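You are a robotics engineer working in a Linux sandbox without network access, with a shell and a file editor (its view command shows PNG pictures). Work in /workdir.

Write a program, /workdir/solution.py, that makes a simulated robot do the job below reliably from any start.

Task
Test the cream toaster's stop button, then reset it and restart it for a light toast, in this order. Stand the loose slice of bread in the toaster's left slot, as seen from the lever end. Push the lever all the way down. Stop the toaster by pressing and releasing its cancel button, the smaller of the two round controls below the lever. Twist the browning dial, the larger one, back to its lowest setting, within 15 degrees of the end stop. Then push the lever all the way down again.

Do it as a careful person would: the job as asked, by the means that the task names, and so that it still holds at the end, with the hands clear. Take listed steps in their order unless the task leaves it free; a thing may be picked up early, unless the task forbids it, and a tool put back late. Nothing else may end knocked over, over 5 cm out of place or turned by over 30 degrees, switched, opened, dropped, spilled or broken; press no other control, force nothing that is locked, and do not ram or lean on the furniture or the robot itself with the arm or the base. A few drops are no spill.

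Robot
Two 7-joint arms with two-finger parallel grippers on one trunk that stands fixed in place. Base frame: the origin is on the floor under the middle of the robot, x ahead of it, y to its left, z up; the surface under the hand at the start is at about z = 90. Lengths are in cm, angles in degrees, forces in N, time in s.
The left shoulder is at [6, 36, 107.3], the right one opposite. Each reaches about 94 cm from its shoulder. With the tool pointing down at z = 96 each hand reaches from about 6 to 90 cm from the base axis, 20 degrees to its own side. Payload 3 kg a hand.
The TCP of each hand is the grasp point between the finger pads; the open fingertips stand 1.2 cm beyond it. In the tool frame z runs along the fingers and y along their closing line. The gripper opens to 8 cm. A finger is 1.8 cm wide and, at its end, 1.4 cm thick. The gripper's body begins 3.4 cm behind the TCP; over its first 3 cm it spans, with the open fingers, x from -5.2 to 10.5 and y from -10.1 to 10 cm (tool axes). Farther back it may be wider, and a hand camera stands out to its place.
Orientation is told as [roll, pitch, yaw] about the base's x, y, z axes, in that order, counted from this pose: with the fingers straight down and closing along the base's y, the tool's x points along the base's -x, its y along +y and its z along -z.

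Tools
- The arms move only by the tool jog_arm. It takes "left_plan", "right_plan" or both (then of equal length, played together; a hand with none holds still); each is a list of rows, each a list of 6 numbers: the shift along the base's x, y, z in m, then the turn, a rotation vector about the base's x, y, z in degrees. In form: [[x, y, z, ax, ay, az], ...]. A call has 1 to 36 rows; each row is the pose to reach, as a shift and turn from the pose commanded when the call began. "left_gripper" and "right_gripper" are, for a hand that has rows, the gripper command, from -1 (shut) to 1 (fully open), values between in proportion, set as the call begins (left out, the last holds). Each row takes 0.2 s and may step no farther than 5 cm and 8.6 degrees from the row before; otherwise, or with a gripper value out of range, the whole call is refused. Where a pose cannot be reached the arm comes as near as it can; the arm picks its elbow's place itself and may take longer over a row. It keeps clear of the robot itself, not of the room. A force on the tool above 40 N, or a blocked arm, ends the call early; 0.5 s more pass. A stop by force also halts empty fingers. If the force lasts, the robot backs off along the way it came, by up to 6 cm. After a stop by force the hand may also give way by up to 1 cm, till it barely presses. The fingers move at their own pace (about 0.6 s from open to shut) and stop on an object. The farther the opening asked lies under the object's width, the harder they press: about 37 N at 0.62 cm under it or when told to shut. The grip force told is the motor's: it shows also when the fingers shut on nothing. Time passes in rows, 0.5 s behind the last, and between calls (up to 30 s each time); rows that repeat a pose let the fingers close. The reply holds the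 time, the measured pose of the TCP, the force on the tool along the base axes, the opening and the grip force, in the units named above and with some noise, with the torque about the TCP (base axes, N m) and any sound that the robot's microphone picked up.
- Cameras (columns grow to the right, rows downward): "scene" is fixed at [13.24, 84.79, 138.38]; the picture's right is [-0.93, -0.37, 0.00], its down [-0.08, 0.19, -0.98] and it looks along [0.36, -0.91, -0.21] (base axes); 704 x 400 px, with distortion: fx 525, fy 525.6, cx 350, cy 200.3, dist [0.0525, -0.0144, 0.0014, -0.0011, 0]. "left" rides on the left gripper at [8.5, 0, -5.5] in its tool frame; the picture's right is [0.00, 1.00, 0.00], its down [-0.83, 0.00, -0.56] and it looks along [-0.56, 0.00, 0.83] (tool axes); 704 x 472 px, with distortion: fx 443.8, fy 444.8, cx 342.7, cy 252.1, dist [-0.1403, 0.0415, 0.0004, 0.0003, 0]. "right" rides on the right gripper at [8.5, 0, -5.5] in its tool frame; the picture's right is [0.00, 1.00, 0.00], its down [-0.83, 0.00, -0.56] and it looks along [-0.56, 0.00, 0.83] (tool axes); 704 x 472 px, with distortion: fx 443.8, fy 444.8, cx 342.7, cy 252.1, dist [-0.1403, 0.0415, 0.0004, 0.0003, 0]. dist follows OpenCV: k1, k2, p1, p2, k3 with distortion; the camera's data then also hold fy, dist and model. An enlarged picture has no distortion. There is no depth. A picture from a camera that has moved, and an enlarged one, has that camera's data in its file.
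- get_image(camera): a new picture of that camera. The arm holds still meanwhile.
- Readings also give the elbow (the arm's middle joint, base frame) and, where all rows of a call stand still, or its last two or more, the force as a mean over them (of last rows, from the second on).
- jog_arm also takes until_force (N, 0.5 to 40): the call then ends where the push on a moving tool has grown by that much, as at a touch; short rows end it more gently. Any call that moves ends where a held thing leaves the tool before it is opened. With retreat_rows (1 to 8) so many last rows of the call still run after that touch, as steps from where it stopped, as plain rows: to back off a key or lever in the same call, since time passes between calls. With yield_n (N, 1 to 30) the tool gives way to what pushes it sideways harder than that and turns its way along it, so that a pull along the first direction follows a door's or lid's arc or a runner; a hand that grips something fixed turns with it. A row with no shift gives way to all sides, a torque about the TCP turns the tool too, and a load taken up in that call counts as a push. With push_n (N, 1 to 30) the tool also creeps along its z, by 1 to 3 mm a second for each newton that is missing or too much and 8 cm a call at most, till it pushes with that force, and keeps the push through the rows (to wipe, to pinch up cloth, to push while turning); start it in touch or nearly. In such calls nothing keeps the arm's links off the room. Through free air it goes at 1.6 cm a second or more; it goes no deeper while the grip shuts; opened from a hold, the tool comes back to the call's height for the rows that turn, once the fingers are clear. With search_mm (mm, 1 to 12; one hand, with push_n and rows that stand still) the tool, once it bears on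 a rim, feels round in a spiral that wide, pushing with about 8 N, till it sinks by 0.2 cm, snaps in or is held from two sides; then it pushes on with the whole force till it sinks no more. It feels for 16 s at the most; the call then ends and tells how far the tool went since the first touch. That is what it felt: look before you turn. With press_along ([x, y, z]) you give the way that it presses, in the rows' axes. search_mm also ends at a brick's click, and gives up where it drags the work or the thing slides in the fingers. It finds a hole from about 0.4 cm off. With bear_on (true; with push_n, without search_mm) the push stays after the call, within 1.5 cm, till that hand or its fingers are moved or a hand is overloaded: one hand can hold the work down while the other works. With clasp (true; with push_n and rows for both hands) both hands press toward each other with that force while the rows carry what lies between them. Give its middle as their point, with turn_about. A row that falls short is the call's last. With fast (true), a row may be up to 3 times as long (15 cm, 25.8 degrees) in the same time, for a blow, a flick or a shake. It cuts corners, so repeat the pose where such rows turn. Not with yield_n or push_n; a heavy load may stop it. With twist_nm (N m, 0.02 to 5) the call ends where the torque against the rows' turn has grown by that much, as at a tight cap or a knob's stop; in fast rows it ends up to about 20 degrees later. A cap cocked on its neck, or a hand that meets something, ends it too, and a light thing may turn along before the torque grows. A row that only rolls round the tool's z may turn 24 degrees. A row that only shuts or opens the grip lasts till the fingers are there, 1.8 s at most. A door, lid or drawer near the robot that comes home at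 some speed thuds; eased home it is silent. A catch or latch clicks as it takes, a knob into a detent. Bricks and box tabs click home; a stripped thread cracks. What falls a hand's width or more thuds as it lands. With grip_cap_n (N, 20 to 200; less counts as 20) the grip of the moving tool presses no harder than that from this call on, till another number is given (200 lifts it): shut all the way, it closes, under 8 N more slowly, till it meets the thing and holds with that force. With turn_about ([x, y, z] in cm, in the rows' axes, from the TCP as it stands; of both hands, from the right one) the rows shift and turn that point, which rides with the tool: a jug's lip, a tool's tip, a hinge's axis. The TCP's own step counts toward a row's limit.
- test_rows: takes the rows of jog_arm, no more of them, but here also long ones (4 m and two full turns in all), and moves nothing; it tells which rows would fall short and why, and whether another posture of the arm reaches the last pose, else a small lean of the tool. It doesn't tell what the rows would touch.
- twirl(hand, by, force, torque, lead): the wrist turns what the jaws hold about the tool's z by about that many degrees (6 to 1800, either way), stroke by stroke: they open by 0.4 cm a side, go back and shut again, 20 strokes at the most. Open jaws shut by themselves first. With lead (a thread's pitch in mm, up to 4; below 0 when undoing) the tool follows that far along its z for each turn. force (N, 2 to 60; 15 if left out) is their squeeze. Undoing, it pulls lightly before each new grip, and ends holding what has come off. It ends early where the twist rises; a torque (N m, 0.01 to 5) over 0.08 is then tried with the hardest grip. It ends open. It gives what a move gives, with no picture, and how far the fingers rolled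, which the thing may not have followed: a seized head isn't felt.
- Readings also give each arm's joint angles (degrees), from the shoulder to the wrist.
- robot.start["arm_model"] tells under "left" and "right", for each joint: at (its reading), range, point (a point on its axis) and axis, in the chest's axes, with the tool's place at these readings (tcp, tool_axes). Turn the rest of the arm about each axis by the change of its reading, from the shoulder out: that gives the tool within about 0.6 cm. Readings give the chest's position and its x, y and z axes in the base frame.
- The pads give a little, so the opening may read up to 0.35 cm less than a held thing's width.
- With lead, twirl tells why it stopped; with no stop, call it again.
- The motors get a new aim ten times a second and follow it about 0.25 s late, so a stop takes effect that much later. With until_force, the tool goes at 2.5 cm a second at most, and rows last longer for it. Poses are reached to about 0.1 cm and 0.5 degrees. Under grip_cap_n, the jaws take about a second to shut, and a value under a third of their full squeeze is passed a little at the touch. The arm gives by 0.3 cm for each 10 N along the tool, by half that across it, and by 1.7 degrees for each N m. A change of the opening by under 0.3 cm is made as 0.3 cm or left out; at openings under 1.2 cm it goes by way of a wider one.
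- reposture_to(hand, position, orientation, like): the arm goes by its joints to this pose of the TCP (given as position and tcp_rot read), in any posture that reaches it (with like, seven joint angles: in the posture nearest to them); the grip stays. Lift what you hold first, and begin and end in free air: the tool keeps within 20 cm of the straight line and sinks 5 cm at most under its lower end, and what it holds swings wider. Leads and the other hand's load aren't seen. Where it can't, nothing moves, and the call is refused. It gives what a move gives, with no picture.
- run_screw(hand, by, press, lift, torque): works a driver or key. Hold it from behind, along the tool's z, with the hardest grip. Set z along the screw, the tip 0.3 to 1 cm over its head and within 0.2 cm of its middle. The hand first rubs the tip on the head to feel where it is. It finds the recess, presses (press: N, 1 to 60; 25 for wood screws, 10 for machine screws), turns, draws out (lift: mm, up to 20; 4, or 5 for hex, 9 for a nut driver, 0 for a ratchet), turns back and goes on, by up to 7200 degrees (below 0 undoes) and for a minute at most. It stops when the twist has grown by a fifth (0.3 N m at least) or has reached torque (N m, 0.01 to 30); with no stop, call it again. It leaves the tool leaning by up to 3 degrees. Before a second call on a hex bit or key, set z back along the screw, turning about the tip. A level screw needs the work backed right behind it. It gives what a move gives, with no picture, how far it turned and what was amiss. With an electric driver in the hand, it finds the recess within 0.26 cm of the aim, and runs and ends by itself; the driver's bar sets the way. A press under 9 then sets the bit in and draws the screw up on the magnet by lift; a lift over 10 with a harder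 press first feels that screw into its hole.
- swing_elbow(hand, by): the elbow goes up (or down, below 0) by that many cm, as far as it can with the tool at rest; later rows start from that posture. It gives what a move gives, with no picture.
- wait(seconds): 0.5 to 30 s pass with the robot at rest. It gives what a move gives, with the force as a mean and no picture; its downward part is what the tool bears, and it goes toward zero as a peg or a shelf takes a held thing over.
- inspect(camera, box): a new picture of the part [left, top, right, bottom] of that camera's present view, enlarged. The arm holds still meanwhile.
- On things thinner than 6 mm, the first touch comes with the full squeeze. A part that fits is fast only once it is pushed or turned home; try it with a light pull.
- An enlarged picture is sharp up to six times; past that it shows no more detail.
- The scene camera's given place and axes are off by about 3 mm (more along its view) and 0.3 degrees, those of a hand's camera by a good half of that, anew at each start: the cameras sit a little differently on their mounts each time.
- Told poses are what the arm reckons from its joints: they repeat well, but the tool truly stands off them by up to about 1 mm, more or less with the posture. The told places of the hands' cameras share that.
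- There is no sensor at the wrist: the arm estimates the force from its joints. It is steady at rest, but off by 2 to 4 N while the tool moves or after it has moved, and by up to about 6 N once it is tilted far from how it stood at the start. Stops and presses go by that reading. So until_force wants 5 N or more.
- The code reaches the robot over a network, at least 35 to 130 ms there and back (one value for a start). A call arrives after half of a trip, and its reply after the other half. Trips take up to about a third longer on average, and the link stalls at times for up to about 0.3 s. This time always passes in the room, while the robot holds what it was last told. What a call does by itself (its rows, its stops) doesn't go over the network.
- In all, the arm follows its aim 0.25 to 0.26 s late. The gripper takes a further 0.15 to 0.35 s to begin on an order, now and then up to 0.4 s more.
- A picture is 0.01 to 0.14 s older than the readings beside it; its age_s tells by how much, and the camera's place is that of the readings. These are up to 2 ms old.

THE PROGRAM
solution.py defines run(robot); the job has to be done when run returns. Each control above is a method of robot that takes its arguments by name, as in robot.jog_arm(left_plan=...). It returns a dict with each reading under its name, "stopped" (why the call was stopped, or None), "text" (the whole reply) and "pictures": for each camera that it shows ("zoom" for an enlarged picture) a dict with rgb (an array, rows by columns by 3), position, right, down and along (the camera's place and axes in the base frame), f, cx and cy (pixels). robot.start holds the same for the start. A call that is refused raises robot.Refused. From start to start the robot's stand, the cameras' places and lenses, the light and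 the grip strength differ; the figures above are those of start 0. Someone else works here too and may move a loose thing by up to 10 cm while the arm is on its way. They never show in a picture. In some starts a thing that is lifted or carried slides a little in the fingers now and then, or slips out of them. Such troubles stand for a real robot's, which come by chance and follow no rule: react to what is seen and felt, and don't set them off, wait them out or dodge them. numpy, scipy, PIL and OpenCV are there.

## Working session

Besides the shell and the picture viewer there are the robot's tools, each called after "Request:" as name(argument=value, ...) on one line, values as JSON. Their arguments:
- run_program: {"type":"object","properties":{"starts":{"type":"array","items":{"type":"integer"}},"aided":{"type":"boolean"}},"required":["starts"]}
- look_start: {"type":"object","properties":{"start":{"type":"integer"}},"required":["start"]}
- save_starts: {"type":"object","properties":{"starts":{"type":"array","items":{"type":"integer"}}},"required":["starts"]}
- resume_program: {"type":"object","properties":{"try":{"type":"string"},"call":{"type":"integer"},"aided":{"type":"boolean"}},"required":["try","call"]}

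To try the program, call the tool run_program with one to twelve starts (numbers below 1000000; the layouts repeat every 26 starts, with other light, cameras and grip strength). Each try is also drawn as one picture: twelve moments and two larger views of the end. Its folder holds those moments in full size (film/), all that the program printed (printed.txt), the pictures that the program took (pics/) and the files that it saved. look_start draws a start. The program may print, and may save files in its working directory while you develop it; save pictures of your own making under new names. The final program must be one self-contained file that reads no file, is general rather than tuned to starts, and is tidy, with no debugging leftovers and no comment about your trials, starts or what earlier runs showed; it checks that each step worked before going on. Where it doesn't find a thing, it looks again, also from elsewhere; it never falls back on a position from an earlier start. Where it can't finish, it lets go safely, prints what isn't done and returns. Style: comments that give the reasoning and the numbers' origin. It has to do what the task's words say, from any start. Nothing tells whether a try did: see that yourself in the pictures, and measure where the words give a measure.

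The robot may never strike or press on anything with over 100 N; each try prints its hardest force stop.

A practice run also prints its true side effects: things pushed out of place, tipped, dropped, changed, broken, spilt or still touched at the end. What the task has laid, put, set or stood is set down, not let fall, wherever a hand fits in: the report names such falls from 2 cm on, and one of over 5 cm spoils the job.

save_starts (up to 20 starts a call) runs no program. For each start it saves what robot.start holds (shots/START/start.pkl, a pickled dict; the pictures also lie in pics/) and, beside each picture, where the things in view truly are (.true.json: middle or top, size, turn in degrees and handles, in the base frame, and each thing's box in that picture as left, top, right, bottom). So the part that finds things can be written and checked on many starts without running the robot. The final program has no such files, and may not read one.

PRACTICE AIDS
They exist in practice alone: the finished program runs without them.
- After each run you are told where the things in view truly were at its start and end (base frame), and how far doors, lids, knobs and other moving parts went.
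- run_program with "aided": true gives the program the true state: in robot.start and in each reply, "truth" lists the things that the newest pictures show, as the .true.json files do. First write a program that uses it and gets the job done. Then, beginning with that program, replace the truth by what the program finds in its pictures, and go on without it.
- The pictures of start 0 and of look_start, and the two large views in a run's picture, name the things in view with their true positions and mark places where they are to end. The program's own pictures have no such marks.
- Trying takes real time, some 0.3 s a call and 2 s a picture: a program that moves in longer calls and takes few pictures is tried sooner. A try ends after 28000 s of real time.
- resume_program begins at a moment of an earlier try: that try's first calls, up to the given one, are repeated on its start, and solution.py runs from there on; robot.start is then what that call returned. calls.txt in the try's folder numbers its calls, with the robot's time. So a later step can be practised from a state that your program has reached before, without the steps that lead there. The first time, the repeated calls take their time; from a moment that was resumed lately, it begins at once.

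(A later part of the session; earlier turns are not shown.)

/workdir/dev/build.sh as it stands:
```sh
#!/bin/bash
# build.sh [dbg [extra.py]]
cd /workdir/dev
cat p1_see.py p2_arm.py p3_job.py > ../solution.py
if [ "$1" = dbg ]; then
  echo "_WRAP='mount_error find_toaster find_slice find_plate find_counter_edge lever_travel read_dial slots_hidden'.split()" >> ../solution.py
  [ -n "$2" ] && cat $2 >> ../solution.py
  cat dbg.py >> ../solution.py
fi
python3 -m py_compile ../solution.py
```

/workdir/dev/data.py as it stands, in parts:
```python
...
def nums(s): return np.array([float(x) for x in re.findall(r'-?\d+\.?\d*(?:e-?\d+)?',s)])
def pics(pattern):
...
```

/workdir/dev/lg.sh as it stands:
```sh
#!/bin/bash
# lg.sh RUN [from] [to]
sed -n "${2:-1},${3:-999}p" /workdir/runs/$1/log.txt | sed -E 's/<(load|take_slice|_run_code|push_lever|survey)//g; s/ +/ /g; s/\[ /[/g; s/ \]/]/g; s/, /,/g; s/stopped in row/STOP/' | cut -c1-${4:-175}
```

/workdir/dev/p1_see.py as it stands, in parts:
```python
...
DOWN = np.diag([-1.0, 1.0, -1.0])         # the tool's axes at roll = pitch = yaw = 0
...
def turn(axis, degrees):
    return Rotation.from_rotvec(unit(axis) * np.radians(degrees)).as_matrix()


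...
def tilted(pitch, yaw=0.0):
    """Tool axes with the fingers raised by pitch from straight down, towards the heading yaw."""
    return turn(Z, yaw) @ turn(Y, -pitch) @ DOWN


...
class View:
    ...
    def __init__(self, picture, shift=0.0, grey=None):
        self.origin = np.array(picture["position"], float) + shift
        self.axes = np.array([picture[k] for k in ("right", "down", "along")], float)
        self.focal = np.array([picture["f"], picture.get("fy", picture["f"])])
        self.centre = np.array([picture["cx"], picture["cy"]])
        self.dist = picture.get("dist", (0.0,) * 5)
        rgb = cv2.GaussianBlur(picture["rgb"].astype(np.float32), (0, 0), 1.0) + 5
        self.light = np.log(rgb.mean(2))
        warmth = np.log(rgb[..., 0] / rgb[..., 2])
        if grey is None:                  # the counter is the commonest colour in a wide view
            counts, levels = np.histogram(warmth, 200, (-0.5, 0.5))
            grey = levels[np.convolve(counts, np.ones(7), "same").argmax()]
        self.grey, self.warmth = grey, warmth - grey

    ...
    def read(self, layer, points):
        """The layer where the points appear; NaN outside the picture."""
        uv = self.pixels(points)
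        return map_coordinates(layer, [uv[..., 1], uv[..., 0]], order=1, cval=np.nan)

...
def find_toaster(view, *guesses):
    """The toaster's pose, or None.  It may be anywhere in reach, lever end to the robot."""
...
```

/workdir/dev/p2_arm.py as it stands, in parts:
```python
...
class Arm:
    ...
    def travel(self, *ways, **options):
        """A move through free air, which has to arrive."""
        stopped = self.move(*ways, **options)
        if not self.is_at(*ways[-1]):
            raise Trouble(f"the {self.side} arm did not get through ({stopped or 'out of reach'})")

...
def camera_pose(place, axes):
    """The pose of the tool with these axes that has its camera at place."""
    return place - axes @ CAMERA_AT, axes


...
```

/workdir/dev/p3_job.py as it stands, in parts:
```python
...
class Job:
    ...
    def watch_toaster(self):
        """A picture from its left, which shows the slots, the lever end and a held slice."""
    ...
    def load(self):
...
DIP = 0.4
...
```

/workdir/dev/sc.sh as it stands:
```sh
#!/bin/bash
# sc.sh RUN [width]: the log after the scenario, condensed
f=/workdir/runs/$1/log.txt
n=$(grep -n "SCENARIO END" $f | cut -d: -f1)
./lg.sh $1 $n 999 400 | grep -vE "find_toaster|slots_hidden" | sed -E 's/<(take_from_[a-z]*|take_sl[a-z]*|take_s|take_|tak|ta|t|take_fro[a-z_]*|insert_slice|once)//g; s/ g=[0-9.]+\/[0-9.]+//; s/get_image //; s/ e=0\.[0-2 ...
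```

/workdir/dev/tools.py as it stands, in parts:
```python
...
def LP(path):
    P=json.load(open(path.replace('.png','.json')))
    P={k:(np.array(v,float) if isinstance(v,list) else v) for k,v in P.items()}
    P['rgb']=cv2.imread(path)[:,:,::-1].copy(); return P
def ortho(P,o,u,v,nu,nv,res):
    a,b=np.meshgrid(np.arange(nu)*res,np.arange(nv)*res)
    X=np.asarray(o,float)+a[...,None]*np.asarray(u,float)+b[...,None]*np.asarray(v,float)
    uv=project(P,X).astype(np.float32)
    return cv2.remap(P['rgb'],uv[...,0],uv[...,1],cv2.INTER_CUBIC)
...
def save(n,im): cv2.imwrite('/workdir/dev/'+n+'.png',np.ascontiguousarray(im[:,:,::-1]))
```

View /workdir/dev/m1.png

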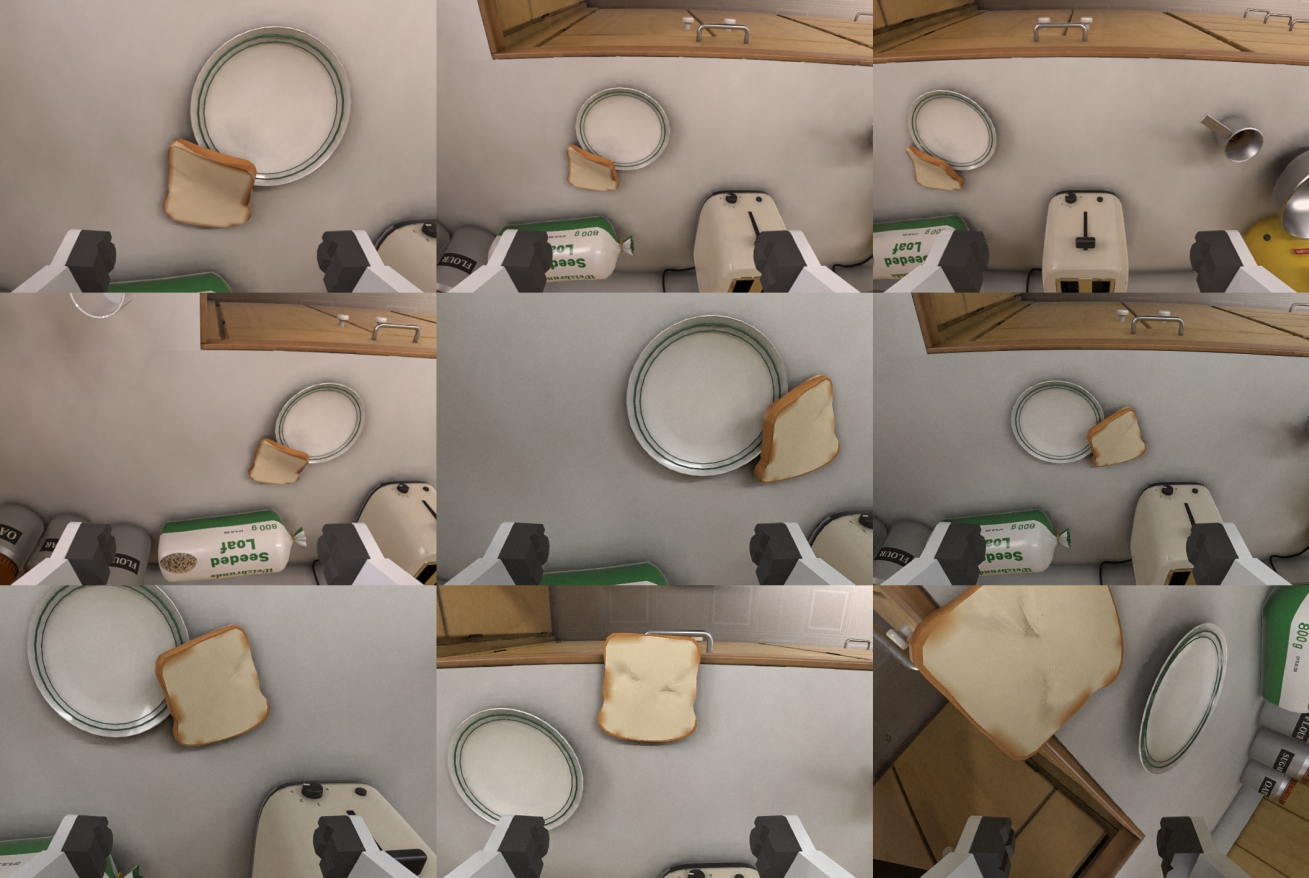

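View /workdir/runs/018_start24/film.png

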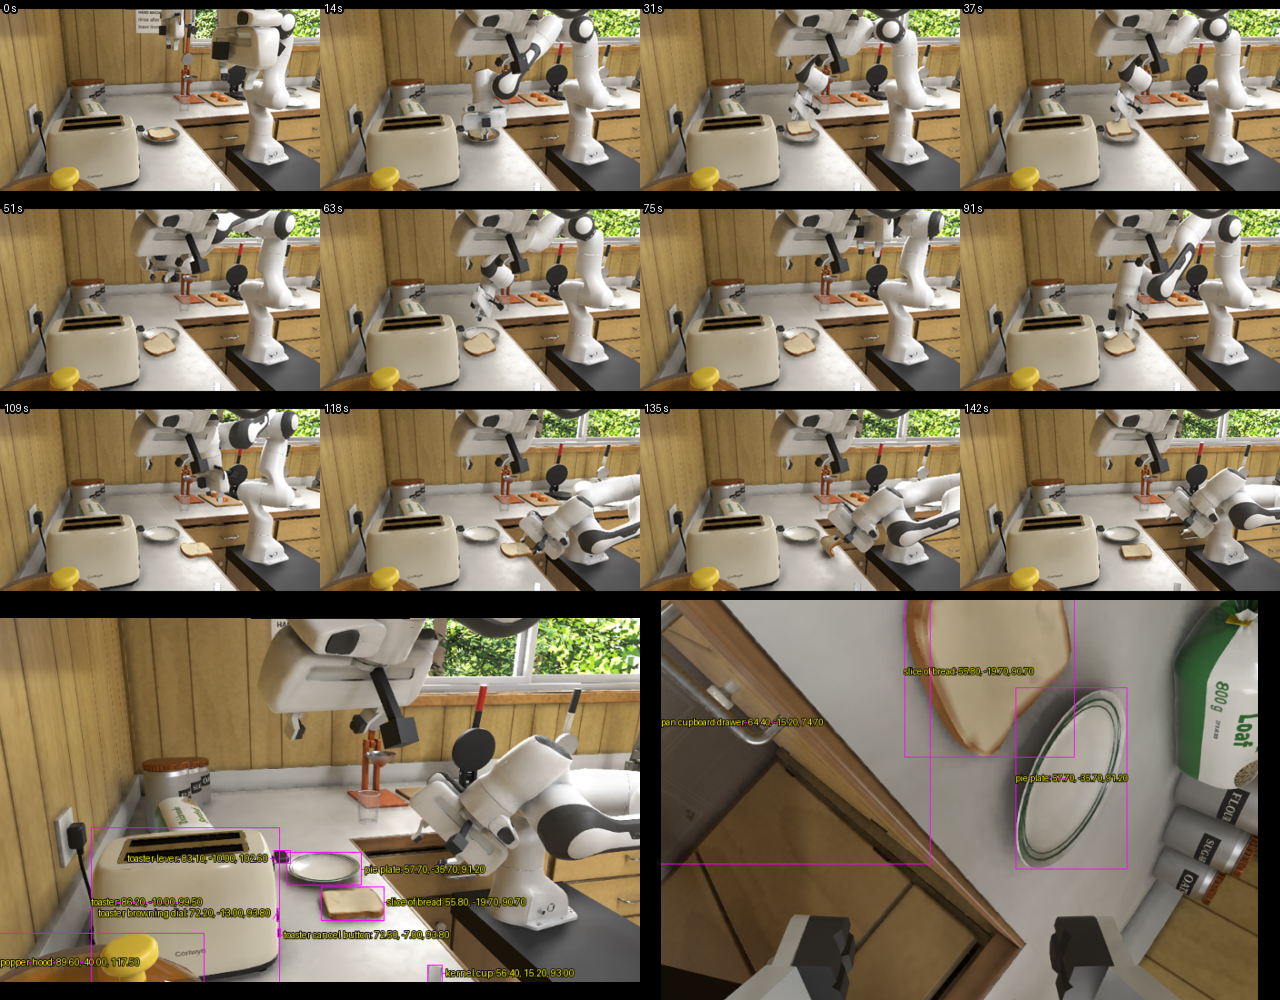

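```bash
cd /workdir/dev; ./sc.sh 018_start24 190 's/XX//' | tail -16; for s in 23 27; do echo "== $s"; ./sc.sh 018_start$s 150 's/ F=\[[-0-9.,]*\]//' | grep -vE "put_back|inspect|look_down|shift_in" | sed -n '4,60p'; done
```

```text
 PIC 17 right ([47.6,-19.4,90.6],91.3)
 find_counter_edge 44.80
t=113.3 scoop_slicee r p=[41.16 -20.25 100.08] r=[42.0,0.2,-121.5] F=[2.6,-1.0,-1.0] q=[-30,-80,83,162,61,44,119] 
 PIC 18 right ([47.6,-19.4,90.6],91.3)
 shift_in 0.20
t=117.8 scoop_slicee r p=[41.2 -20.2 91.21] r=[42.1,0.2,-121.4] F=[1.4,-1.6,-1.2] q=[-34,-75,101,162,76,33,119] 
t=120.2 scoop_slicee r p=[44.74 -19.92 92.93] r=[41.9,-0.3,-120.7] F=[0.2,1.3,-1.7] q=[-42,-75,98,157,75,33,113] 
t=121.4 scoop_slicee r p=[44.48 -19.84 92.61] r=[41.9,-0.1,-121.3] F=[0.2,0.5,0.5] q=[-42,-76,99,157,75,34,114] 
t=123.7 grip<scoop_slice r p=[44.46 -19.8 92.58] r=[41.8,-0.1,-121.3] F=[1.2,0.8,-1.5] q=[-41,-76,99,157,75,34,114] 
t=124.8 scoop_slicee r p=[45.7 -19.77 95.04] e=9.93 r=[42.2,0.0,-121.3] F=[3.0,-0.5,-1.5] q=[-43,-76,94,156,72,35,114] STOP 4 (right hand): the held thing left the tool; the comma
t=129.8 put_back<let_go r p=[48.48 -19.6 117.99] r=[0.0,-35.3,-86.4] F=[1.7,0.2,-3.4] q=[-60,-56,68,116,15,87,83] 
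t=135.1 put_back<let_go r p=[46.4 -19.6 95.06] r=[42.3,0.3,-120.7] F=[0.7,-0.1,-1.5] q=[-44,-73,95,155,71,32,113] 
t=137.7 grip<put_back<let_go r p=[46.41 -19.59 95.08] r=[42.2,0.3,-120.7] F=[0.7,-0.1,-1.7] q=[-44,-73,95,155,71,32,113] 
t=139.1 put_back<let_go r p=[43.53 -17.96 98.78] r=[42.2,0.3,-120.7] F=[1.6,-0.7,-1.2] q=[-35,-78,87,157,64,41,118] 
t=141.0 grip<let_go r p=[43.53 -17.94 98.76] r=[42.2,0.3,-120.7] F=[1.4,-0.7,-1.0] q=[-35,-78,87,157,64,41,118] 
t=142.4 let_go r p=[41.05 -16.43 102.] e=3.65 r=[42.2,0.3,-120.7] F=[1.7,-0.8,-1.1] q=[-31,-89,81,157,63,54,118] 
== 23
t=58.2 measure_held<loa r p=[64.76 -12.18 122.03] r=[0.3,-44.2,-0.8] q=[-7,-7,29,118,-28,29,44] 
 FS None
 PIC 9 left ([55.3,-26.6,92.4],94.3)
 PIC 10 right ([55.3,-26.6,92.4],94.3)
 FS None
t=76.0 survey r p=[41.96 -29.96 129.94] r=[0.0,0.2,-0.1] q=[18,-32,-6,116,-3,96,13] 
 PIC 11 right ([55.3,-26.6,92.4],94.3)
 FS q=0.54 mid=[55.62 -26.71 91.64] n=[-0.13 0.3 0.94] x=[0.99 -0.06 0.15]
 PIC 12 right ([55.3,-26.6,92.4],94.3)
 FS q=0.55 mid=[55.34 -26.73 91.06] n=[-0.01 -0.13 0.99] x=[1. -0.07 0.]
 find_plate [58.09 -35.16 90.]
t=81.5 push_slice r p=[48.46 -26.22 96.55] r=[0.0,0.9,-3.6] q=[18,-10,-6,147,-1,44,17] 
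 PIC 13 right ([55.3,-26.6,92.4],94.3)
t=84.2 push_slice r p=[48.43 -26.28 91.5] r=[0.3,1.2,-4.0] q=[18,-3,-6,149,1,36,16] 
t=87.1 push_slice r p=[52.75 -26.61 93.9] r=[-0.1,14.2,-3.9] q=[17,6,-7,130,5,58,11] 
t=88.2 push_slice r p=[52.14 -26.51 95.92] r=[0.0,14.1,-3.9] q=[17,3,-6,130,4,60,12] 
 PIC 14 right ([59.0,-25.8,92.2],94.7)
 FS q=0.57 mid=[59.25 -25.78 89.98] n=[0.02 -0.07 1.] x=[0.99 0.15 -0.01]
 find_plate [58.3 -35.28 90.]
t=94.6 push_slice r p=[58.4 -19.78 96.53] r=[-0.4,-0.1,98.6] q=[16,8,1,126,0,46,-81] 
 PIC 15 right ([59.0,-25.8,92.2],94.7)
t=97.3 push_slice r p=[58.36 -19.92 91.4] r=[0.2,-0.1,98.3] q=[19,13,-2,127,1,40,-82] 
t=104.7 push_slice r p=[60.65 -35.06 92.5] r=[-0.1,-0.1,98.1] q=[8,12,-8,128,2,41,-99] 
t=105.8 push_slice r p=[60.47 -34.33 94.45] r=[-0.1,0.0,98.2] q=[9,9,-7,127,2,44,-98] 
 PIC 16 right ([58.4,-40.0,92.3],94.5)
 FS q=0.58 mid=[58.5 -39.98 91.62] n=[-0.24 -0.19 0.95] x=[0.89 -0.43 0.13]
 find_plate [58.28 -35.57 90.]
t=113.5 push_slice r p=[60.77 -34.74 97.5] r=[-0.1,-2.7,66.6] q=[6,6,-5,126,4,46,-69] 
 PIC 17 right ([58.4,-40.0,92.3],94.5)
t=116.2 push_slice r p=[60.82 -34.64 92.49] r=[-0.1,-2.7,66.0] q=[6,11,-5,128,5,40,-69] 
t=117.7 push_slice r p=[59.89 -36.93 92.42] r=[0.3,-0.1,66.4] q=[5,11,-6,129,2,41,-69] 
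t=118.9 push_slice r p=[60.18 -36.29 94.38] r=[0.4,-0.1,66.4] q=[6,9,-6,128,2,44,-68] 
 PIC 18 right ([57.1,-41.6,92.6],94.1)
 FS q=0.58 mid=[57.21 -41.78 92.03] n=[-0.28 -0.1 0.96] x=[0.83 -0.52 0.19]
 find_plate [58.29 -35.51 90.]
t=126.2 scoop_slice r p=[54.41 -46.88 102.93] r=[42.2,0.0,-64.1] q=[8,-15,-22,148,62,24,-4] 
 PIC 19 right ([57.1,-41.6,92.6],94.1)
t=130.5 scoop_slice r p=[54.44 -46.9 94.] r=[42.1,-0.1,-64.4] q=[11,-1,-25,146,90,25,-31] 
t=133.1 scoop_slice r p=[56.26 -43.75 95.64] r=[42.0,-0.1,-64.4] q=[14,-2,-22,144,89,21,-25] 
t=134.2 scoop_slice r p=[55.93 -43.92 95.36] r=[42.0,0.0,-64.4] q=[14,-2,-22,145,89,22,-26] 
t=136.3 grip<scoop_slice r p=[55.91 -43.91 95.46] r=[42.1,0.5,-64.4] q=[14,-2,-22,145,88,22,-25] 
t=140.9 scoop_slice r p=[57.9 -40.44 107.44] r=[-0.1,-35.4,-29.3] q=[-26,-16,22,146,-28,19,49] 
t=142.4 scoop_slice r p=[57.83 -40.43 118.] r=[-0.5,-35.0,-29.1] q=[-19,-23,15,137,-16,35,37] 
 PIC 20 left ([58.3,-41.0,113.4],118.8)
t=147.2 measure_held<loa r p=[64.75 -12.11 121.98] r=[0.1,-43.8,44.2] q=[24,-6,-4,118,32,31,-46] 
t=150.2 measure_held<loa r p=[64.76 -12.16 122.02] r=[0.4,-44.1,-1.0] q=[9,-6,14,118,-31,30,46] 
 FS q=0.56 mid=[2.19 -0.13 3.95] n=[0.13 0.98 -0.12] x=[-0.82 0.18 0.54]
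t=154.1 insert_slice r p=[83.1 -7.18 119.79] r=[-0.2,-43.9,-11.2] q=[16,33,12,67,-42,49,54] 
 PIC 23 left ([84.2,-7.6,115.3],121.1)
t=158.6 insert_slice r p=[84.01 -7.39 111.75] r=[-0.3,-37.0,-11.1] q=[15,39,13,67,-38,49,53] 
t=160.7 grip r p=[84.01 -7.38 111.76] r=[-0.2,-37.1,-11.1] q=[15,39,13,67,-38,49,53] 
t=163.1 insert_slice r p=[74.84 -7.46 117.9] r=[0.1,-44.2,-1.1] q=[11,16,15,97,-41,33,52] 
 PIC 24 left ([84.5,-6.7,106.9],112.5)
== 27
t=60.7 measure_held<loa r p=[64.75 -7.16 122.] r=[0.0,-44.2,-0.3] q=[7,-2,21,113,-35,34,52] 
 FS None
 PIC 9 left ([59.5,-26.3,92.2],94.3)
 PIC 10 right ([59.5,-26.3,92.2],94.3)
 FS q=0.46 mid=[59.94 -25.92 91.35] n=[-0.16 -0.1 0.98] x=[0.98 -0.12 0.15]
 PIC 11 right ([59.5,-26.3,92.2],94.3)
 FS q=0.48 mid=[59.61 -26.23 92.6] n=[0.01 -0.31 0.95] x=[1. -0.03 -0.02]
 find_plate [58.03 -29.86 90.]
t=82.8 push_slice r p=[59.84 -20.25 99.01] r=[0.5,-6.0,88.1] q=[27,7,-12,123,10,50,-80] 
 PIC 12 right ([59.5,-26.3,92.2],94.3)
t=85.5 push_slice r p=[59.75 -20.34 93.97] r=[0.0,-6.3,88.0] q=[26,12,-11,125,12,42,-82] 
t=90.6 push_slice r p=[59.47 -30.58 92.44] r=[0.0,-0.1,87.8] q=[26,11,-20,129,6,41,-86] 
t=91.8 push_slice r p=[59.45 -29.95 94.49] r=[0.0,-0.1,87.8] q=[26,9,-20,128,4,44,-84] 
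 PIC 13 right ([58.7,-35.2,92.5],94.3)
 FS q=0.44 mid=[59.08 -35.36 91.94] n=[-0.07 0.25 0.96] x=[1. -0.02 0.08]
 find_plate [58. -29.99 90.]
t=100.2 push_slice r p=[59.26 -29.2 97.45] r=[0.0,-1.2,87.9] q=[21,5,-14,128,3,47,-83] 
 PIC 14 right ([58.7,-35.2,92.5],94.3)
t=103.0 push_slice r p=[59.34 -29.31 92.45] r=[0.0,-1.1,87.9] q=[25,11,-18,129,7,41,-86] 
t=104.3 push_slice r p=[59.26 -30.62 92.49] r=[0.1,-0.3,87.9] q=[24,10,-18,130,6,41,-86] 
t=105.5 push_slice r p=[59.32 -29.88 94.48] r=[0.2,-0.3,87.9] q=[25,8,-18,129,4,44,-84] 
 PIC 15 right ([58.1,-35.0,92.4],94.3)
 FS q=0.46 mid=[58.45 -35.03 91.86] n=[-0.06 0.27 0.96] x=[0.99 0.13 0.03]
 find_plate [58.03 -29.93 90.]
t=113.8 push_slice r p=[57.68 -29.02 97.54] r=[0.1,-1.7,97.3] q=[20,3,-13,130,3,47,-92] 
 PIC 16 right ([58.1,-35.0,92.4],94.3)
t=116.6 push_slice r p=[57.75 -28.99 92.43] r=[0.2,-1.7,96.6] q=[20,8,-12,132,5,40,-93] 
t=117.9 push_slice r p=[57.96 -30.78 92.46] r=[0.0,0.2,96.6] q=[19,8,-14,132,3,40,-93] 
t=119.1 push_slice r p=[57.87 -30.04 94.51] r=[0.0,0.2,96.7] q=[20,6,-13,132,2,43,-91] 
 PIC 17 right ([57.1,-34.9,92.4],94.3)
 FS q=0.47 mid=[57.5 -34.92 91.53] n=[-0.04 0.25 0.97] x=[0.98 0.22 -0.02]
 find_plate [58.02 -29.92 90.]
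t=127.6 push_slice r p=[56.18 -28.94 97.52] r=[-0.3,-1.9,102.9] q=[16,0,-9,134,3,46,-97] 
 PIC 18 right ([57.1,-34.9,92.4],94.3)
t=130.4 push_slice r p=[56.16 -29.01 92.38] r=[0.2,-2.1,102.7] q=[16,6,-8,135,5,39,-99] 
t=131.7 push_slice r p=[56.51 -30.79 92.53] r=[-0.1,-0.4,102.7] q=[15,6,-10,135,2,39,-98] 
t=132.9 push_slice r p=[56.38 -30.12 94.43] r=[0.0,-0.3,102.7] q=[16,4,-9,135,1,42,-97] 
 PIC 19 right ([57.4,-35.3,92.5],94.3)
 FS q=0.47 mid=[57.83 -35.33 91.93] n=[-0.03 0.29 0.96] x=[0.97 0.25 -0.05]
 find_plate [58.03 -29.96 90.]
t=141.7 push_slice r p=[56.24 -29.48 97.44] r=[-0.4,-1.3,105.3] q=[12,0,-5,134,2,46,-100] 
 PIC 20 right ([57.4,-35.3,92.5],94.3)
t=144.5 push_slice r p=[56.27 -29.47 92.46] r=[0.1,-1.5,105.1] q=[12,6,-5,135,3,39,-100] 
t=145.8 push_slice r p=[56.62 -30.99 92.47] r=[0.0,-0.5,104.8] q=[11,6,-6,135,2,39,-100] 
t=147.0 push_slice r p=[56.47 -30.31 94.47] r=[0.0,-0.5,104.8] q=[11,4,-5,134,1,42,-99] 
 PIC 21 right ([57.7,-35.8,92.6],94.2)
 FS q=0.47 mid=[58.14 -35.87 91.76] n=[-0.11 0.26 0.96] x=[0.97 0.25 0.04]
 find_plate [58.04 -29.95 90.]
t=154.7 scoop_slice r p=[59.6 -41.06 102.97] r=[42.0,0.0,-21.2] q=[-3,2,-13,128,51,59,-26] 
 PIC 22 right ([57.7,-35.8,92.6],94.2)
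t=159.1 scoop_slice r p=[59.6 -41.09 93.88] r=[41.8,0.0,-21.2] q=[-3,11,-12,129,59,54,-37] 
t=161.9 scoop_slice r p=[58.68 -37.58 95.74] r=[42.2,0.0,-20.7] q=[-1,6,-10,133,60,52,-34] 
t=163.1 scoop_slice r p=[58.55 -37.89 95.41] r=[41.8,-0.1,-21.2] q=[-1,6,-10,133,60,51,-34] 
t=165.2 grip<scoop_slice r p=[58.54 -37.91 95.38] r=[41.8,0.0,-21.2] q=[-1,6,-10,133,60,51,-34] 
t=169.8 scoop_slice r p=[57.57 -33.99 107.43] r=[0.0,-35.0,14.1] q=[4,-16,0,148,25,14,-32] 
t=171.4 scoop_slice r p=[57.59 -34.09 117.93] r=[0.1,-34.9,14.0] q=[-1,-24,2,140,16,31,-24] 
 PIC 23 left ([58.3,-34.2,113.4],119.3)
```

```bash
cd /workdir/runs; grep -l "left the tool" */log.txt; grep -h "left the tool" */log.txt | cut -c1-120; cd ../dev; ./sc.sh 018_start22 130 's/ F=\[[-0-9.,]*\]//' | grep -vE "put_back|inspect|look_down|shift_in|measure|PIC.*left" | sed -n '1,34p'; python3 - <<'EOF'
import pickle
s=pickle.load(open('/workdir/shots/0/start.pkl','rb'))
m=s['arm_model']['right']
print(m['range'])
EOF
cat > x2.py <<'EOF'

def run(robot):
    job = Job(robot)
    job.toaster = find_toaster(job.left.first_view)
    job.watch_toaster()
    R = job.right
    out = open('probe.txt', 'w')
    for x in (36, 41):
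        for y in (-28, -24, -20, -15, -10, -5):
            R.travel(camera_pose(np.array([x - 2.0, y, 120.0]), tilted(-12)))
            for name, axes in (('a-125', turn(Z, -125) @ turn(X, 42) @ DOWN),
                               ('a-105', turn(Z, -105) @ turn(X, 42) @ DOWN),
                               ('a-90', turn(Z, -90) @ turn(X, 42) @ DOWN),
                               ('m+125', turn(Z, 125) @ turn(X, -42) @ DOWN)):
                rows = [[*map(float, (np.array(p) - R.tcp) / 100), *map(float, Rotation.from_matrix(axes @ R.axes.T).as_rotvec(degrees=True))]
                        for p in ((x, y, 100), (x, y, 91), (x + 3.5, y, 92.5))]
                try:
                    t = robot.test_rows(right_plan=rows)['text']
                except robot.Refused as e:
                    t = 'REFUSED ' + str(e)
                print(x, y, name, t.replace('\n', ' | ')[:600], file=out, flush=True)
EOF
./build.sh dbg x2.py
```

```text
018_start24/log.txt
t=124.8 scoop_slice<take_from_counter<take r p=[ 45.7  -19.77  95.04] e=9.93 r=[42.2, 0.0, -121.3] F=[3.0, -0.5, -1.5] g
SCENARIO END
 FS None
 PIC 10 right ([56.1,-54.8,90.7],91.3)
 FS q=0.70 mid=[56.1 -54.64 90.82] n=[-0.04 -0.01 1.] x=[0.99 -0.15 0.03]
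 PIC 11 right ([56.1,-54.8,90.7],91.3)
 FS q=0.71 mid=[56.1 -54.71 90.71] n=[-0.04 0.03 1.] x=[0.98 -0.17 0.05]
 find_plate None
 PIC 12 right ([56.1,-54.8,90.7],91.3)
 find_counter_edge 44.80
t=86.0 draw_slice r p=[52.99 -54.87 112.75] r=[0.0,-9.9,-0.1] q=[3,-16,-24,128,-3,57,-19] 
t=92.5 draw_slice r p=[56.14 -54.74 98.44] r=[0.0,-10.0,-0.1] q=[4,1,-26,134,6,36,-26] 
 PIC 13 right ([56.1,-54.8,90.7],91.3)
t=95.7 draw_slice r p=[56.11 -54.64 92.44] r=[0.0,-10.2,0.3] q=[4,8,-24,136,15,27,-33] 
t=99.7 draw_slice r p=[47.61 -54.76 92.38] r=[-0.2,-10.1,9.5] q=[1,-4,-26,151,9,25,-43] 
t=101.1 draw_slice r p=[47.62 -54.73 95.4] r=[-0.2,-10.1,9.5] q=[0,-9,-25,150,4,30,-38] 
 PIC 14 right ([47.8,-54.8,90.6],91.3)
 FS q=0.71 mid=[47.75 -54.79 90.84] n=[-0.02 0.02 1.] x=[1. -0. 0.02]
 find_plate None
 PIC 15 right ([47.8,-54.8,90.6],91.3)
 find_counter_edge 43.00
t=108.2 draw_slice r p=[44.93 -54.77 112.76] r=[-0.2,-10.0,-0.3] q=[-4,-30,-21,140,-8,58,-19] 
t=114.7 draw_slice r p=[47.68 -54.83 98.35] r=[-0.2,-10.0,0.2] q=[0,-13,-25,149,-2,34,-24] 
 PIC 16 right ([47.8,-54.8,90.6],91.3)
t=117.9 draw_slice r p=[47.8 -54.7 92.47] r=[-0.2,-10.0,0.3] q=[2,-4,-27,151,5,24,-30] 
t=121.5 draw_slice r p=[45.84 -54.83 92.36] r=[0.3,-10.0,-0.3] q=[1,-7,-27,154,4,23,-30] 
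t=122.9 draw_slice r p=[45.85 -54.81 95.35] r=[0.3,-10.0,-0.3] q=[-1,-12,-26,153,-1,29,-26] 
 PIC 17 right ([46.0,-54.9,90.6],91.3)
 FS q=0.71 mid=[45.94 -54.88 90.81] n=[-0.03 0.03 1.] x=[1. -0.01 0.03]
 find_plate None
 PIC 18 right ([46.0,-54.9,90.6],91.3)
 find_counter_edge 41.10
t=129.6 draw_slice r p=[42.89 -54.86 112.81] r=[-0.3,-10.0,0.0] q=[-4,-34,-22,143,-9,60,-19] 
t=136.1 draw_slice r p=[45.92 -54.87 98.39] r=[0.3,-10.1,-0.1] q=[0,-16,-27,152,-5,34,-23] 
 PIC 19 right ([46.0,-54.9,90.6],91.3)
[[-164.0, 164.0], [-99.0, 99.0], [-164.0, 164.0], [6.0, 174.0], [-164.0, 164.0], [-33.0, 179.0], [-209.0, 119.0]]
```

Request:
run_program(starts=[26])

```text
start 26: the program ran to its end; ended at 21 s after 62 calls; force stops 0; side effects: toaster lever was not taken as far as it goes; picture: runs/019_start26/film.png
truly, at the start (base frame, cm): slice of bread middle [52.9, -40.1, 91.7]; toaster lever middle [78.1, -15.0, 102.6], slid to -0.0 (shut 0.0, open 7.6); toaster cancel button middle [67.5, -12.0, 93.8], slid to -0.0 (shut 0.0, open 0.2); toaster browning dial middle [67.1, -18.0, 93.8], turned to 100.0 degrees (shut 0.0, open 250.0); kernel cup middle [51.4, 10.2, 93.0], turned -120.0 degrees; pie plate middle [53.0, -40.0, 91.2], turned -90.0 degrees; popper hood middle [84.6, 35.0, 117.5], turned to -0.0 degrees (shut 0.0, open 105.0); popcorn bowl middle [63.0, 35.0, 95.0], turned -90.0 degrees
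truly, at the end (base frame, cm): slice of bread middle [52.9, -40.1, 91.7]; toaster lever middle [78.1, -15.0, 102.6], slid to -0.0 (shut 0.0, open 7.6); toaster cancel button middle [67.5, -12.0, 93.8], slid to -0.0 (shut 0.0, open 0.2); toaster browning dial middle [67.1, -18.0, 93.8], turned to 100.0 degrees (shut 0.0, open 250.0); kernel cup middle [51.4, 10.2, 93.0], turned -120.0 degrees; toaster middle [81.2, -15.0, 99.5], turned -90.0 degrees; pie plate middle [53.0, -40.0, 91.2], turned -90.0 degrees; pan cupboard drawer middle [59.4, -20.2, 74.7], slid to 0.0 (shut 0.0, open 37.4)
truly, parts that move: toaster lever slides from 0 (shut) to 76 (open) mm: -0 at the start, -0 to -0 on the way, -0 at the end; toaster cancel button slides from 0 (shut) to 2 (open) mm: -0 at the start, -0 to -0 on the way, -0 at the end; toaster browning dial turns from 0 (shut) to 250 (open) degrees: 100 at the start, 100 to 100 on the way, 100 at the end; popper hood turns from 0 (shut) to 105 (open) degrees: -0 at the start, -0 to -0 on the way, -0 at the end; pan cupboard drawer slides from 0 (shut) to 374 (open) mm: 0 at the start, 0 to 0 on the way, 0 at the end
```

```bash
cd /workdir/runs/019_start26; head -3 probe.txt; echo; cut -c1-190 probe.txt | sed -E 's/(Nothing moved|nothing moved)[^|]*\|//'
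```

```text
36 -28 a-125 right hand would fall short: row 1, 2 (row 1: joint 2, 4 at its end (1 is at the shoulder); short by 2.5 cm and 23.0 degrees; another posture of the arm reaches the last pose)
36 -28 a-105 right hand would fall short: row 1, 2, 3 (row 1: joint 2, 4 at its end (1 is at the shoulder); short by 3.6 cm and 30.0 degrees; another posture of the arm reaches the last pose)
36 -28 a-90 right hand would fall short: row 1, 2, 3 (row 1: joint 2, 4 at its end (1 is at the shoulder); short by 3.7 cm and 27.0 degrees; another posture of the arm reaches the last pose)

36 -28 a-125 right hand would fall short: row 1, 2 (row 1: joint 2, 4 at its end (1 is at the shoulder); short by 2.5 cm and 23.0 degrees; another posture of the arm reaches the last pose)
36 -28 a-105 right hand would fall short: row 1, 2, 3 (row 1: joint 2, 4 at its end (1 is at the shoulder); short by 3.6 cm and 30.0 degrees; another posture of the arm reaches the last pose
36 -28 a-90 right hand would fall short: row 1, 2, 3 (row 1: joint 2, 4 at its end (1 is at the shoulder); short by 3.7 cm and 27.0 degrees; another posture of the arm reaches the last pose)
36 -28 m+125 right hand would fall short: row 1, 2, 3 (row 1: joint 2, 4 at its end (1 is at the shoulder); short by 3.7 cm and 34.0 degrees; another posture of the arm reaches the last pose
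36 -24 a-125 right hand would fall short: row 2 (row 2: joint 2, 4, 7 at its end (1 is at the shoulder); short by 6.8 cm and 0.0 degrees; another posture of the arm reaches the last pose)
36 -24 a-105 right hand would fall short: row 1, 2, 3 (row 1: joint 2, 4 at its end (1 is at the shoulder); short by 2.6 cm and 20.0 degrees; another posture of the arm reaches the last pose
36 -24 a-90 right hand would fall short: row 1, 2, 3 (row 1: joint 2, 4 at its end (1 is at the shoulder); short by 3.1 cm and 22.0 degrees; another posture of the arm reaches the last pose)
36 -24 m+125 right hand would fall short: row 1, 2, 3 (row 1: joint 2, 4 at its end (1 is at the shoulder); short by 3.2 cm and 30.0 degrees; another posture of the arm reaches the last pose
36 -20 a-125 right hand would fall short: row 1, 2, 3 (row 1: joint 2, 7 at its end (1 is at the shoulder); short by 0.4 cm and 3.0 degrees; another posture of the arm reaches the last pose)
36 -20 a-105 every row is in reach
36 -20 a-90 right hand would fall short: row 1, 2 (row 1: joint 4 at its end (1 is at the shoulder); short by 1.6 cm and 12.0 degrees; another posture of the arm reaches the last pose)
36 -20 m+125 right hand would fall short: row 1, 2, 3 (row 1: the arm would meet the robot's body; short by 2.6 cm and 25.0 degrees; another posture of the arm reaches the last pose)
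36 -15 a-125 right hand would fall short: row 1, 2, 3 (row 1: joint 2, 7 at its end (1 is at the shoulder); short by 0.8 cm and 7.0 degrees; another posture of the arm reaches the last pose)
36 -15 a-105 every row is in reach
36 -15 a-90 every row is in reach
36 -15 m+125 every row is in reach
36 -10 a-125 right hand would fall short: row 1, 2, 3 (row 1: the arm would meet the robot's body; short by 1.5 cm and 14.0 degrees; another posture of the arm reaches the last pose)
36 -10 a-105 every row is in reach
36 -10 a-90 every row is in reach
36 -10 m+125 every row is in reach
36 -5 a-125 right hand would fall short: row 1, 2, 3 (row 1: the arm would meet the robot's body; short by 2.2 cm and 22.0 degrees; another posture of the arm reaches the last pose)
36 -5 a-105 right hand would fall short: row 3 (row 3: the arm would meet the robot's body; short by 2.3 cm and 0.0 degrees; another posture of the arm reaches the last pose)
36 -5 a-90 every row is in reach
36 -5 m+125 every row is in reach
41 -28 a-125 every row is in reach
41 -28 a-105 every row is in reach
41 -28 a-90 every row is in reach
41 -28 m+125 every row is in reach
41 -24 a-125 every row is in reach
41 -24 a-105 every row is in reach
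41 -24 a-90 every row is in reach
41 -24 m+125 every row is in reach
41 -20 a-125 right hand would fall short: row 2, 3 (row 2: joint 2, 7 at its end (1 is at the shoulder); short by 1.2 cm and 1.0 degrees; another posture of the arm reaches the last pose)
41 -20 a-105 every row is in reach
41 -20 a-90 every row is in reach
41 -20 m+125 every row is in reach
41 -15 a-125 right hand would fall short: row 1, 2, 3 (row 1: the arm would meet the robot's body; short by 0.7 cm and 6.0 degrees; another posture of the arm reaches the last pose)
41 -15 a-105 every row is in reach
41 -15 a-90 every row is in reach
41 -15 m+125 every row is in reach
41 -10 a-125 right hand would fall short: row 1, 2, 3 (row 1: the arm would meet the robot's body; short by 1.3 cm and 12.0 degrees; another posture of the arm reaches the last pose)
41 -10 a-105 every row is in reach
41 -10 a-90 every row is in reach
41 -10 m+125 every row is in reach
41 -5 a-125 right hand would fall short: row 1, 2, 3 (row 1: the arm would meet the robot's body; short by 1.8 cm and 18.0 degrees; another posture of the arm reaches the last pose)
41 -5 a-105 right hand would fall short: row 2 (row 2: the arm would meet the robot's body; short by 8.4 cm and 1.0 degrees; another posture of the arm reaches the last pose)
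41 -5 a-90 every row is in reach
41 -5 m+125 every row is in reach
```

```bash
cd /workdir/dev
cat data.py; cat t19.py; cat tools.py | head -30
```

```text
"""all logged pictures with the arm poses at that time"""
import glob,re,numpy as np
from scipy.spatial.transform import Rotation
import tools as T
def nums(s): return np.array([float(x) for x in re.findall(r'-?\d+\.?\d*(?:e-?\d+)?',s)])
def pics(pattern):
    for d in sorted(glob.glob('/workdir/runs/'+pattern)):
        try: L=open(d+'/log.txt').read().split('\n')
        except: continue
        files=[f for f in sorted(glob.glob(d+'/pics/*.png')) if '/000_' not in f]
        mount={'left':nums(L[0]),'right':nums(L[1])}
        pose={}; k=0; plane=(np.array([0,1.,0]),0.7)
        for i,l in enumerate(L):
            m=re.match(r't=\S+ (\S*) ([lr]) p=(\[.*?\]) e=\S+ r=(\[.*?\])',l)
            if m:
                h='left' if m[2]=='l' else 'right'
                pose[h]=(nums(m[3]),Rotation.from_euler('xyz',nums(m[4]),degrees=True).as_matrix()@np.diag([-1.,1,-1])); last=m[1]
            if l.startswith('    measure_held ('): n=nums(l); plane=(n[:3]/np.linalg.norm(n[:3]),n[3])
            if l.startswith('t=') and 'measure_held' in l.split()[1]: plane=(np.array([0,1.,0]),0.7)
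            m=re.match(r'  PIC \d+ (\w+) (\w+)',l)
            if m:
                after=[]
                for x in L[i+1:]:
                    if not x.startswith('    '): break
                    after.append(x.strip())
                yield dict(run=d.split('/')[-1],file=files[k],cam=m[2],zoom=m[1]=='inspect',pose=dict(pose),shift=pose[m[2]][1]@mount[m[2]],last=last,after=after,first=d+f'/pics/000_{m[2]}.png',line=l,plane=plane)
                k+=1
exec(open('p1_see.py').read().replace("        return now.quality / seen.mean() > 0.3 and distance < 0.6","        return now.quality / seen.mean(), distance, seen.mean()").replace("            return False\n","            return 0,0,0\n"))
import tools as T, data, itertools, collections, types, time
from multiprocessing import Pool
np.set_printoptions(precision=2,suppress=True,linewidth=190)
def rng(x): x=np.array(x); return f"n={len(x)} min {x.min(0)} med {np.median(x,0)} max {x.max(0)}"
def view(d): return View(T.LP(d['file']),d['shift'],View(T.LP(d['first'])).grey)
def ride(d): return view(d).riding_with(types.SimpleNamespace(tcp=d['pose']['right'][0],axes=d['pose']['right'][1]))
def one(g):
    out=[]; sights=[]; r=np.random.default_rng(0)
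    def still(name,b,v):
        out.append((name,b.is_still_in(v)))
        for dist in(1.2,2.5,6):
            o=b.axes@turn(Z,r.uniform(0,360))@X*dist; q,dd,_=Slice(b.face+o,b.axes).is_still_in(v); out.append((f'{name} moved {dist} passes',[q>0.3 and dd<0.6]))
    for d in g:
        w=d['last'].split('<')[0]
        if w=='look_down' and any(a.startswith('find_plate') for a in d['after']):
            t=time.time(); b=find_slice([view(d)],d['pose']['right'][0]*(1,1,0)+(-1,0,92.3),np.eye(3),(16,20)); t=time.time()-t
            if b is None: print('NONE',d['file']); continue
            n=data.nums(d['after'][-1]); way=b.side_facing(-Y)
            out.append(('flat' if n[2]<92.8 else 'pushed',[b.quality,b.face[2],*b.normal[:2],heading(way),b.outline[:,1].min()-n[1],b.edge(way)[2],t]))
        if w in('push_slice','scoop_slice'): still(w,b,view(d))
        if w=='measure_held':
            sights=sights[-1:]+[ride(d)]
            if len(sights)==2 and not d['after'][0].endswith('None') and abs(heading(d['pose']['right'][1][:,2]))<10:
                t=time.time(); h=find_slice(sights[::-1],d['pose']['right'][1].T@(-4.5*Z)+0.3*Y,turn(X,-90),(11,11)); t=time.time()-t
                out.append(('held',[h.quality,*h.normal,h.normal@h.face,t]))
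        if w=='insert_slice' and not d['zoom'] and d['after'][0].startswith(('update','search')):
            still('hover',h,ride(d))
            if 'start8' in d['run'] or '100' in d['run']: print(d['run'],out[-4])
    return out
G=[list(g) for _,g in itertools.groupby(data.pics('01[56]_*'),key=lambda d:d['run'])]
with Pool(2) as p: R=sum(p.map(one,G),[])
C=collections.defaultdict(list)
for k,v in R: C[k].append(v)
for k,v in C.items(): print(k,np.sum(v) if 'passes' in k else rng(v))
import pickle
for s in range(12):
    st=pickle.load(open(f'../shots/{s}/start.pkl','rb')); v=View(st['pictures']['right']); print(find_counter_edge(v,-25),end=' ')
import sys; sys.path.insert(0,'/workdir/dev')
from lib import *
import json,glob
def L(run,name): return pickle.load(open(glob.glob(f'/workdir/runs/{run}*')[0]+f'/{name}.pkl','rb'))['pic']
def LP(path):
    P=json.load(open(path.replace('.png','.json')))
    P={k:(np.array(v,float) if isinstance(v,list) else v) for k,v in P.items()}
    P['rgb']=cv2.imread(path)[:,:,::-1].copy(); return P
def ortho(P,o,u,v,nu,nv,res):
    a,b=np.meshgrid(np.arange(nu)*res,np.arange(nv)*res)
    X=np.asarray(o,float)+a[...,None]*np.asarray(u,float)+b[...,None]*np.asarray(v,float)
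    uv=project(P,X).astype(np.float32)
    return cv2.remap(P['rgb'],uv[...,0],uv[...,1],cv2.INTER_CUBIC)
def grid(im,px,lab0,lab1):
    im=im.copy()
    for i in range(0,im.shape[1],px):
        im[:,i]=im[:,i]*0.7+np.array([0,0,255])*0.3
        if (i//px)%2==0: cv2.putText(im,str(lab0(i//px)),(i,10),0,0.35,(255,0,0))
    for i in range(0,im.shape[0],px):
        im[i]=im[i]*0.7+np.array([0,0,255])*0.3
        if (i//px)%2==0: cv2.putText(im,str(lab1(i//px)),(0,i),0,0.35,(255,0,0))
    return im
def save(n,im): cv2.imwrite('/workdir/dev/'+n+'.png',np.ascontiguousarray(im[:,:,::-1]))
```

```bash
cd /workdir/dev; cat > t20.py <<'EOF'
exec(open('p1_see.py').read())
import tools as T, data, pickle
D=[]
for d in data.pics('018_*'):
    if d['cam']=='right' and d['last'].split('<')[0] in('look_down','survey') and any(a.startswith('find_slice') for a in d['after']):
        n=data.nums(d['line'].split('right')[1])
        d['truth']=n[:3] if len(n) else None
        D.append(d)
pickle.dump(D,open('d018.pkl','wb')); print(len(D))
ims=[]; seen=set()
for d in D:
    t=d['truth']
    if t is None or t[2]<85 or d['last'].startswith('survey'): continue
    key=(d['run'],round(t[0]/4),round(t[1]/4))
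    if key in seen or (abs(t[0]-57.7)<0.6 and (abs(t[1]+35)<.3 or abs(t[1]+30)<.3 or abs(t[1]+41)<.5 or abs(t[1]+36)<.4)) : continue
    seen.add(key)
    P=T.LP(d['file']); P['position']=P['position']+d['shift']
    im=T.ortho(P,(t[0]+9,t[1]+9,t[2]+0.7),(0,-1,0),(-1,0,0),180,180,0.1)
    a=[x for x in d['after'] if x.startswith('find_slice')][0]
    cv2.putText(im,d['run'][-2:]+' '+a[11:17],(2,12),0,0.45,(0,0,255)); ims.append(im)
print(len(ims)); ims=ims[:35]; ims+=[ims[0]*0]*(-len(ims)%7)
T.save('m1',np.vstack([np.hstack(ims[i:i+7]) for i in range(0,len(ims),7)]))
EOF
python3 t20.py
```

```text
84
23
```

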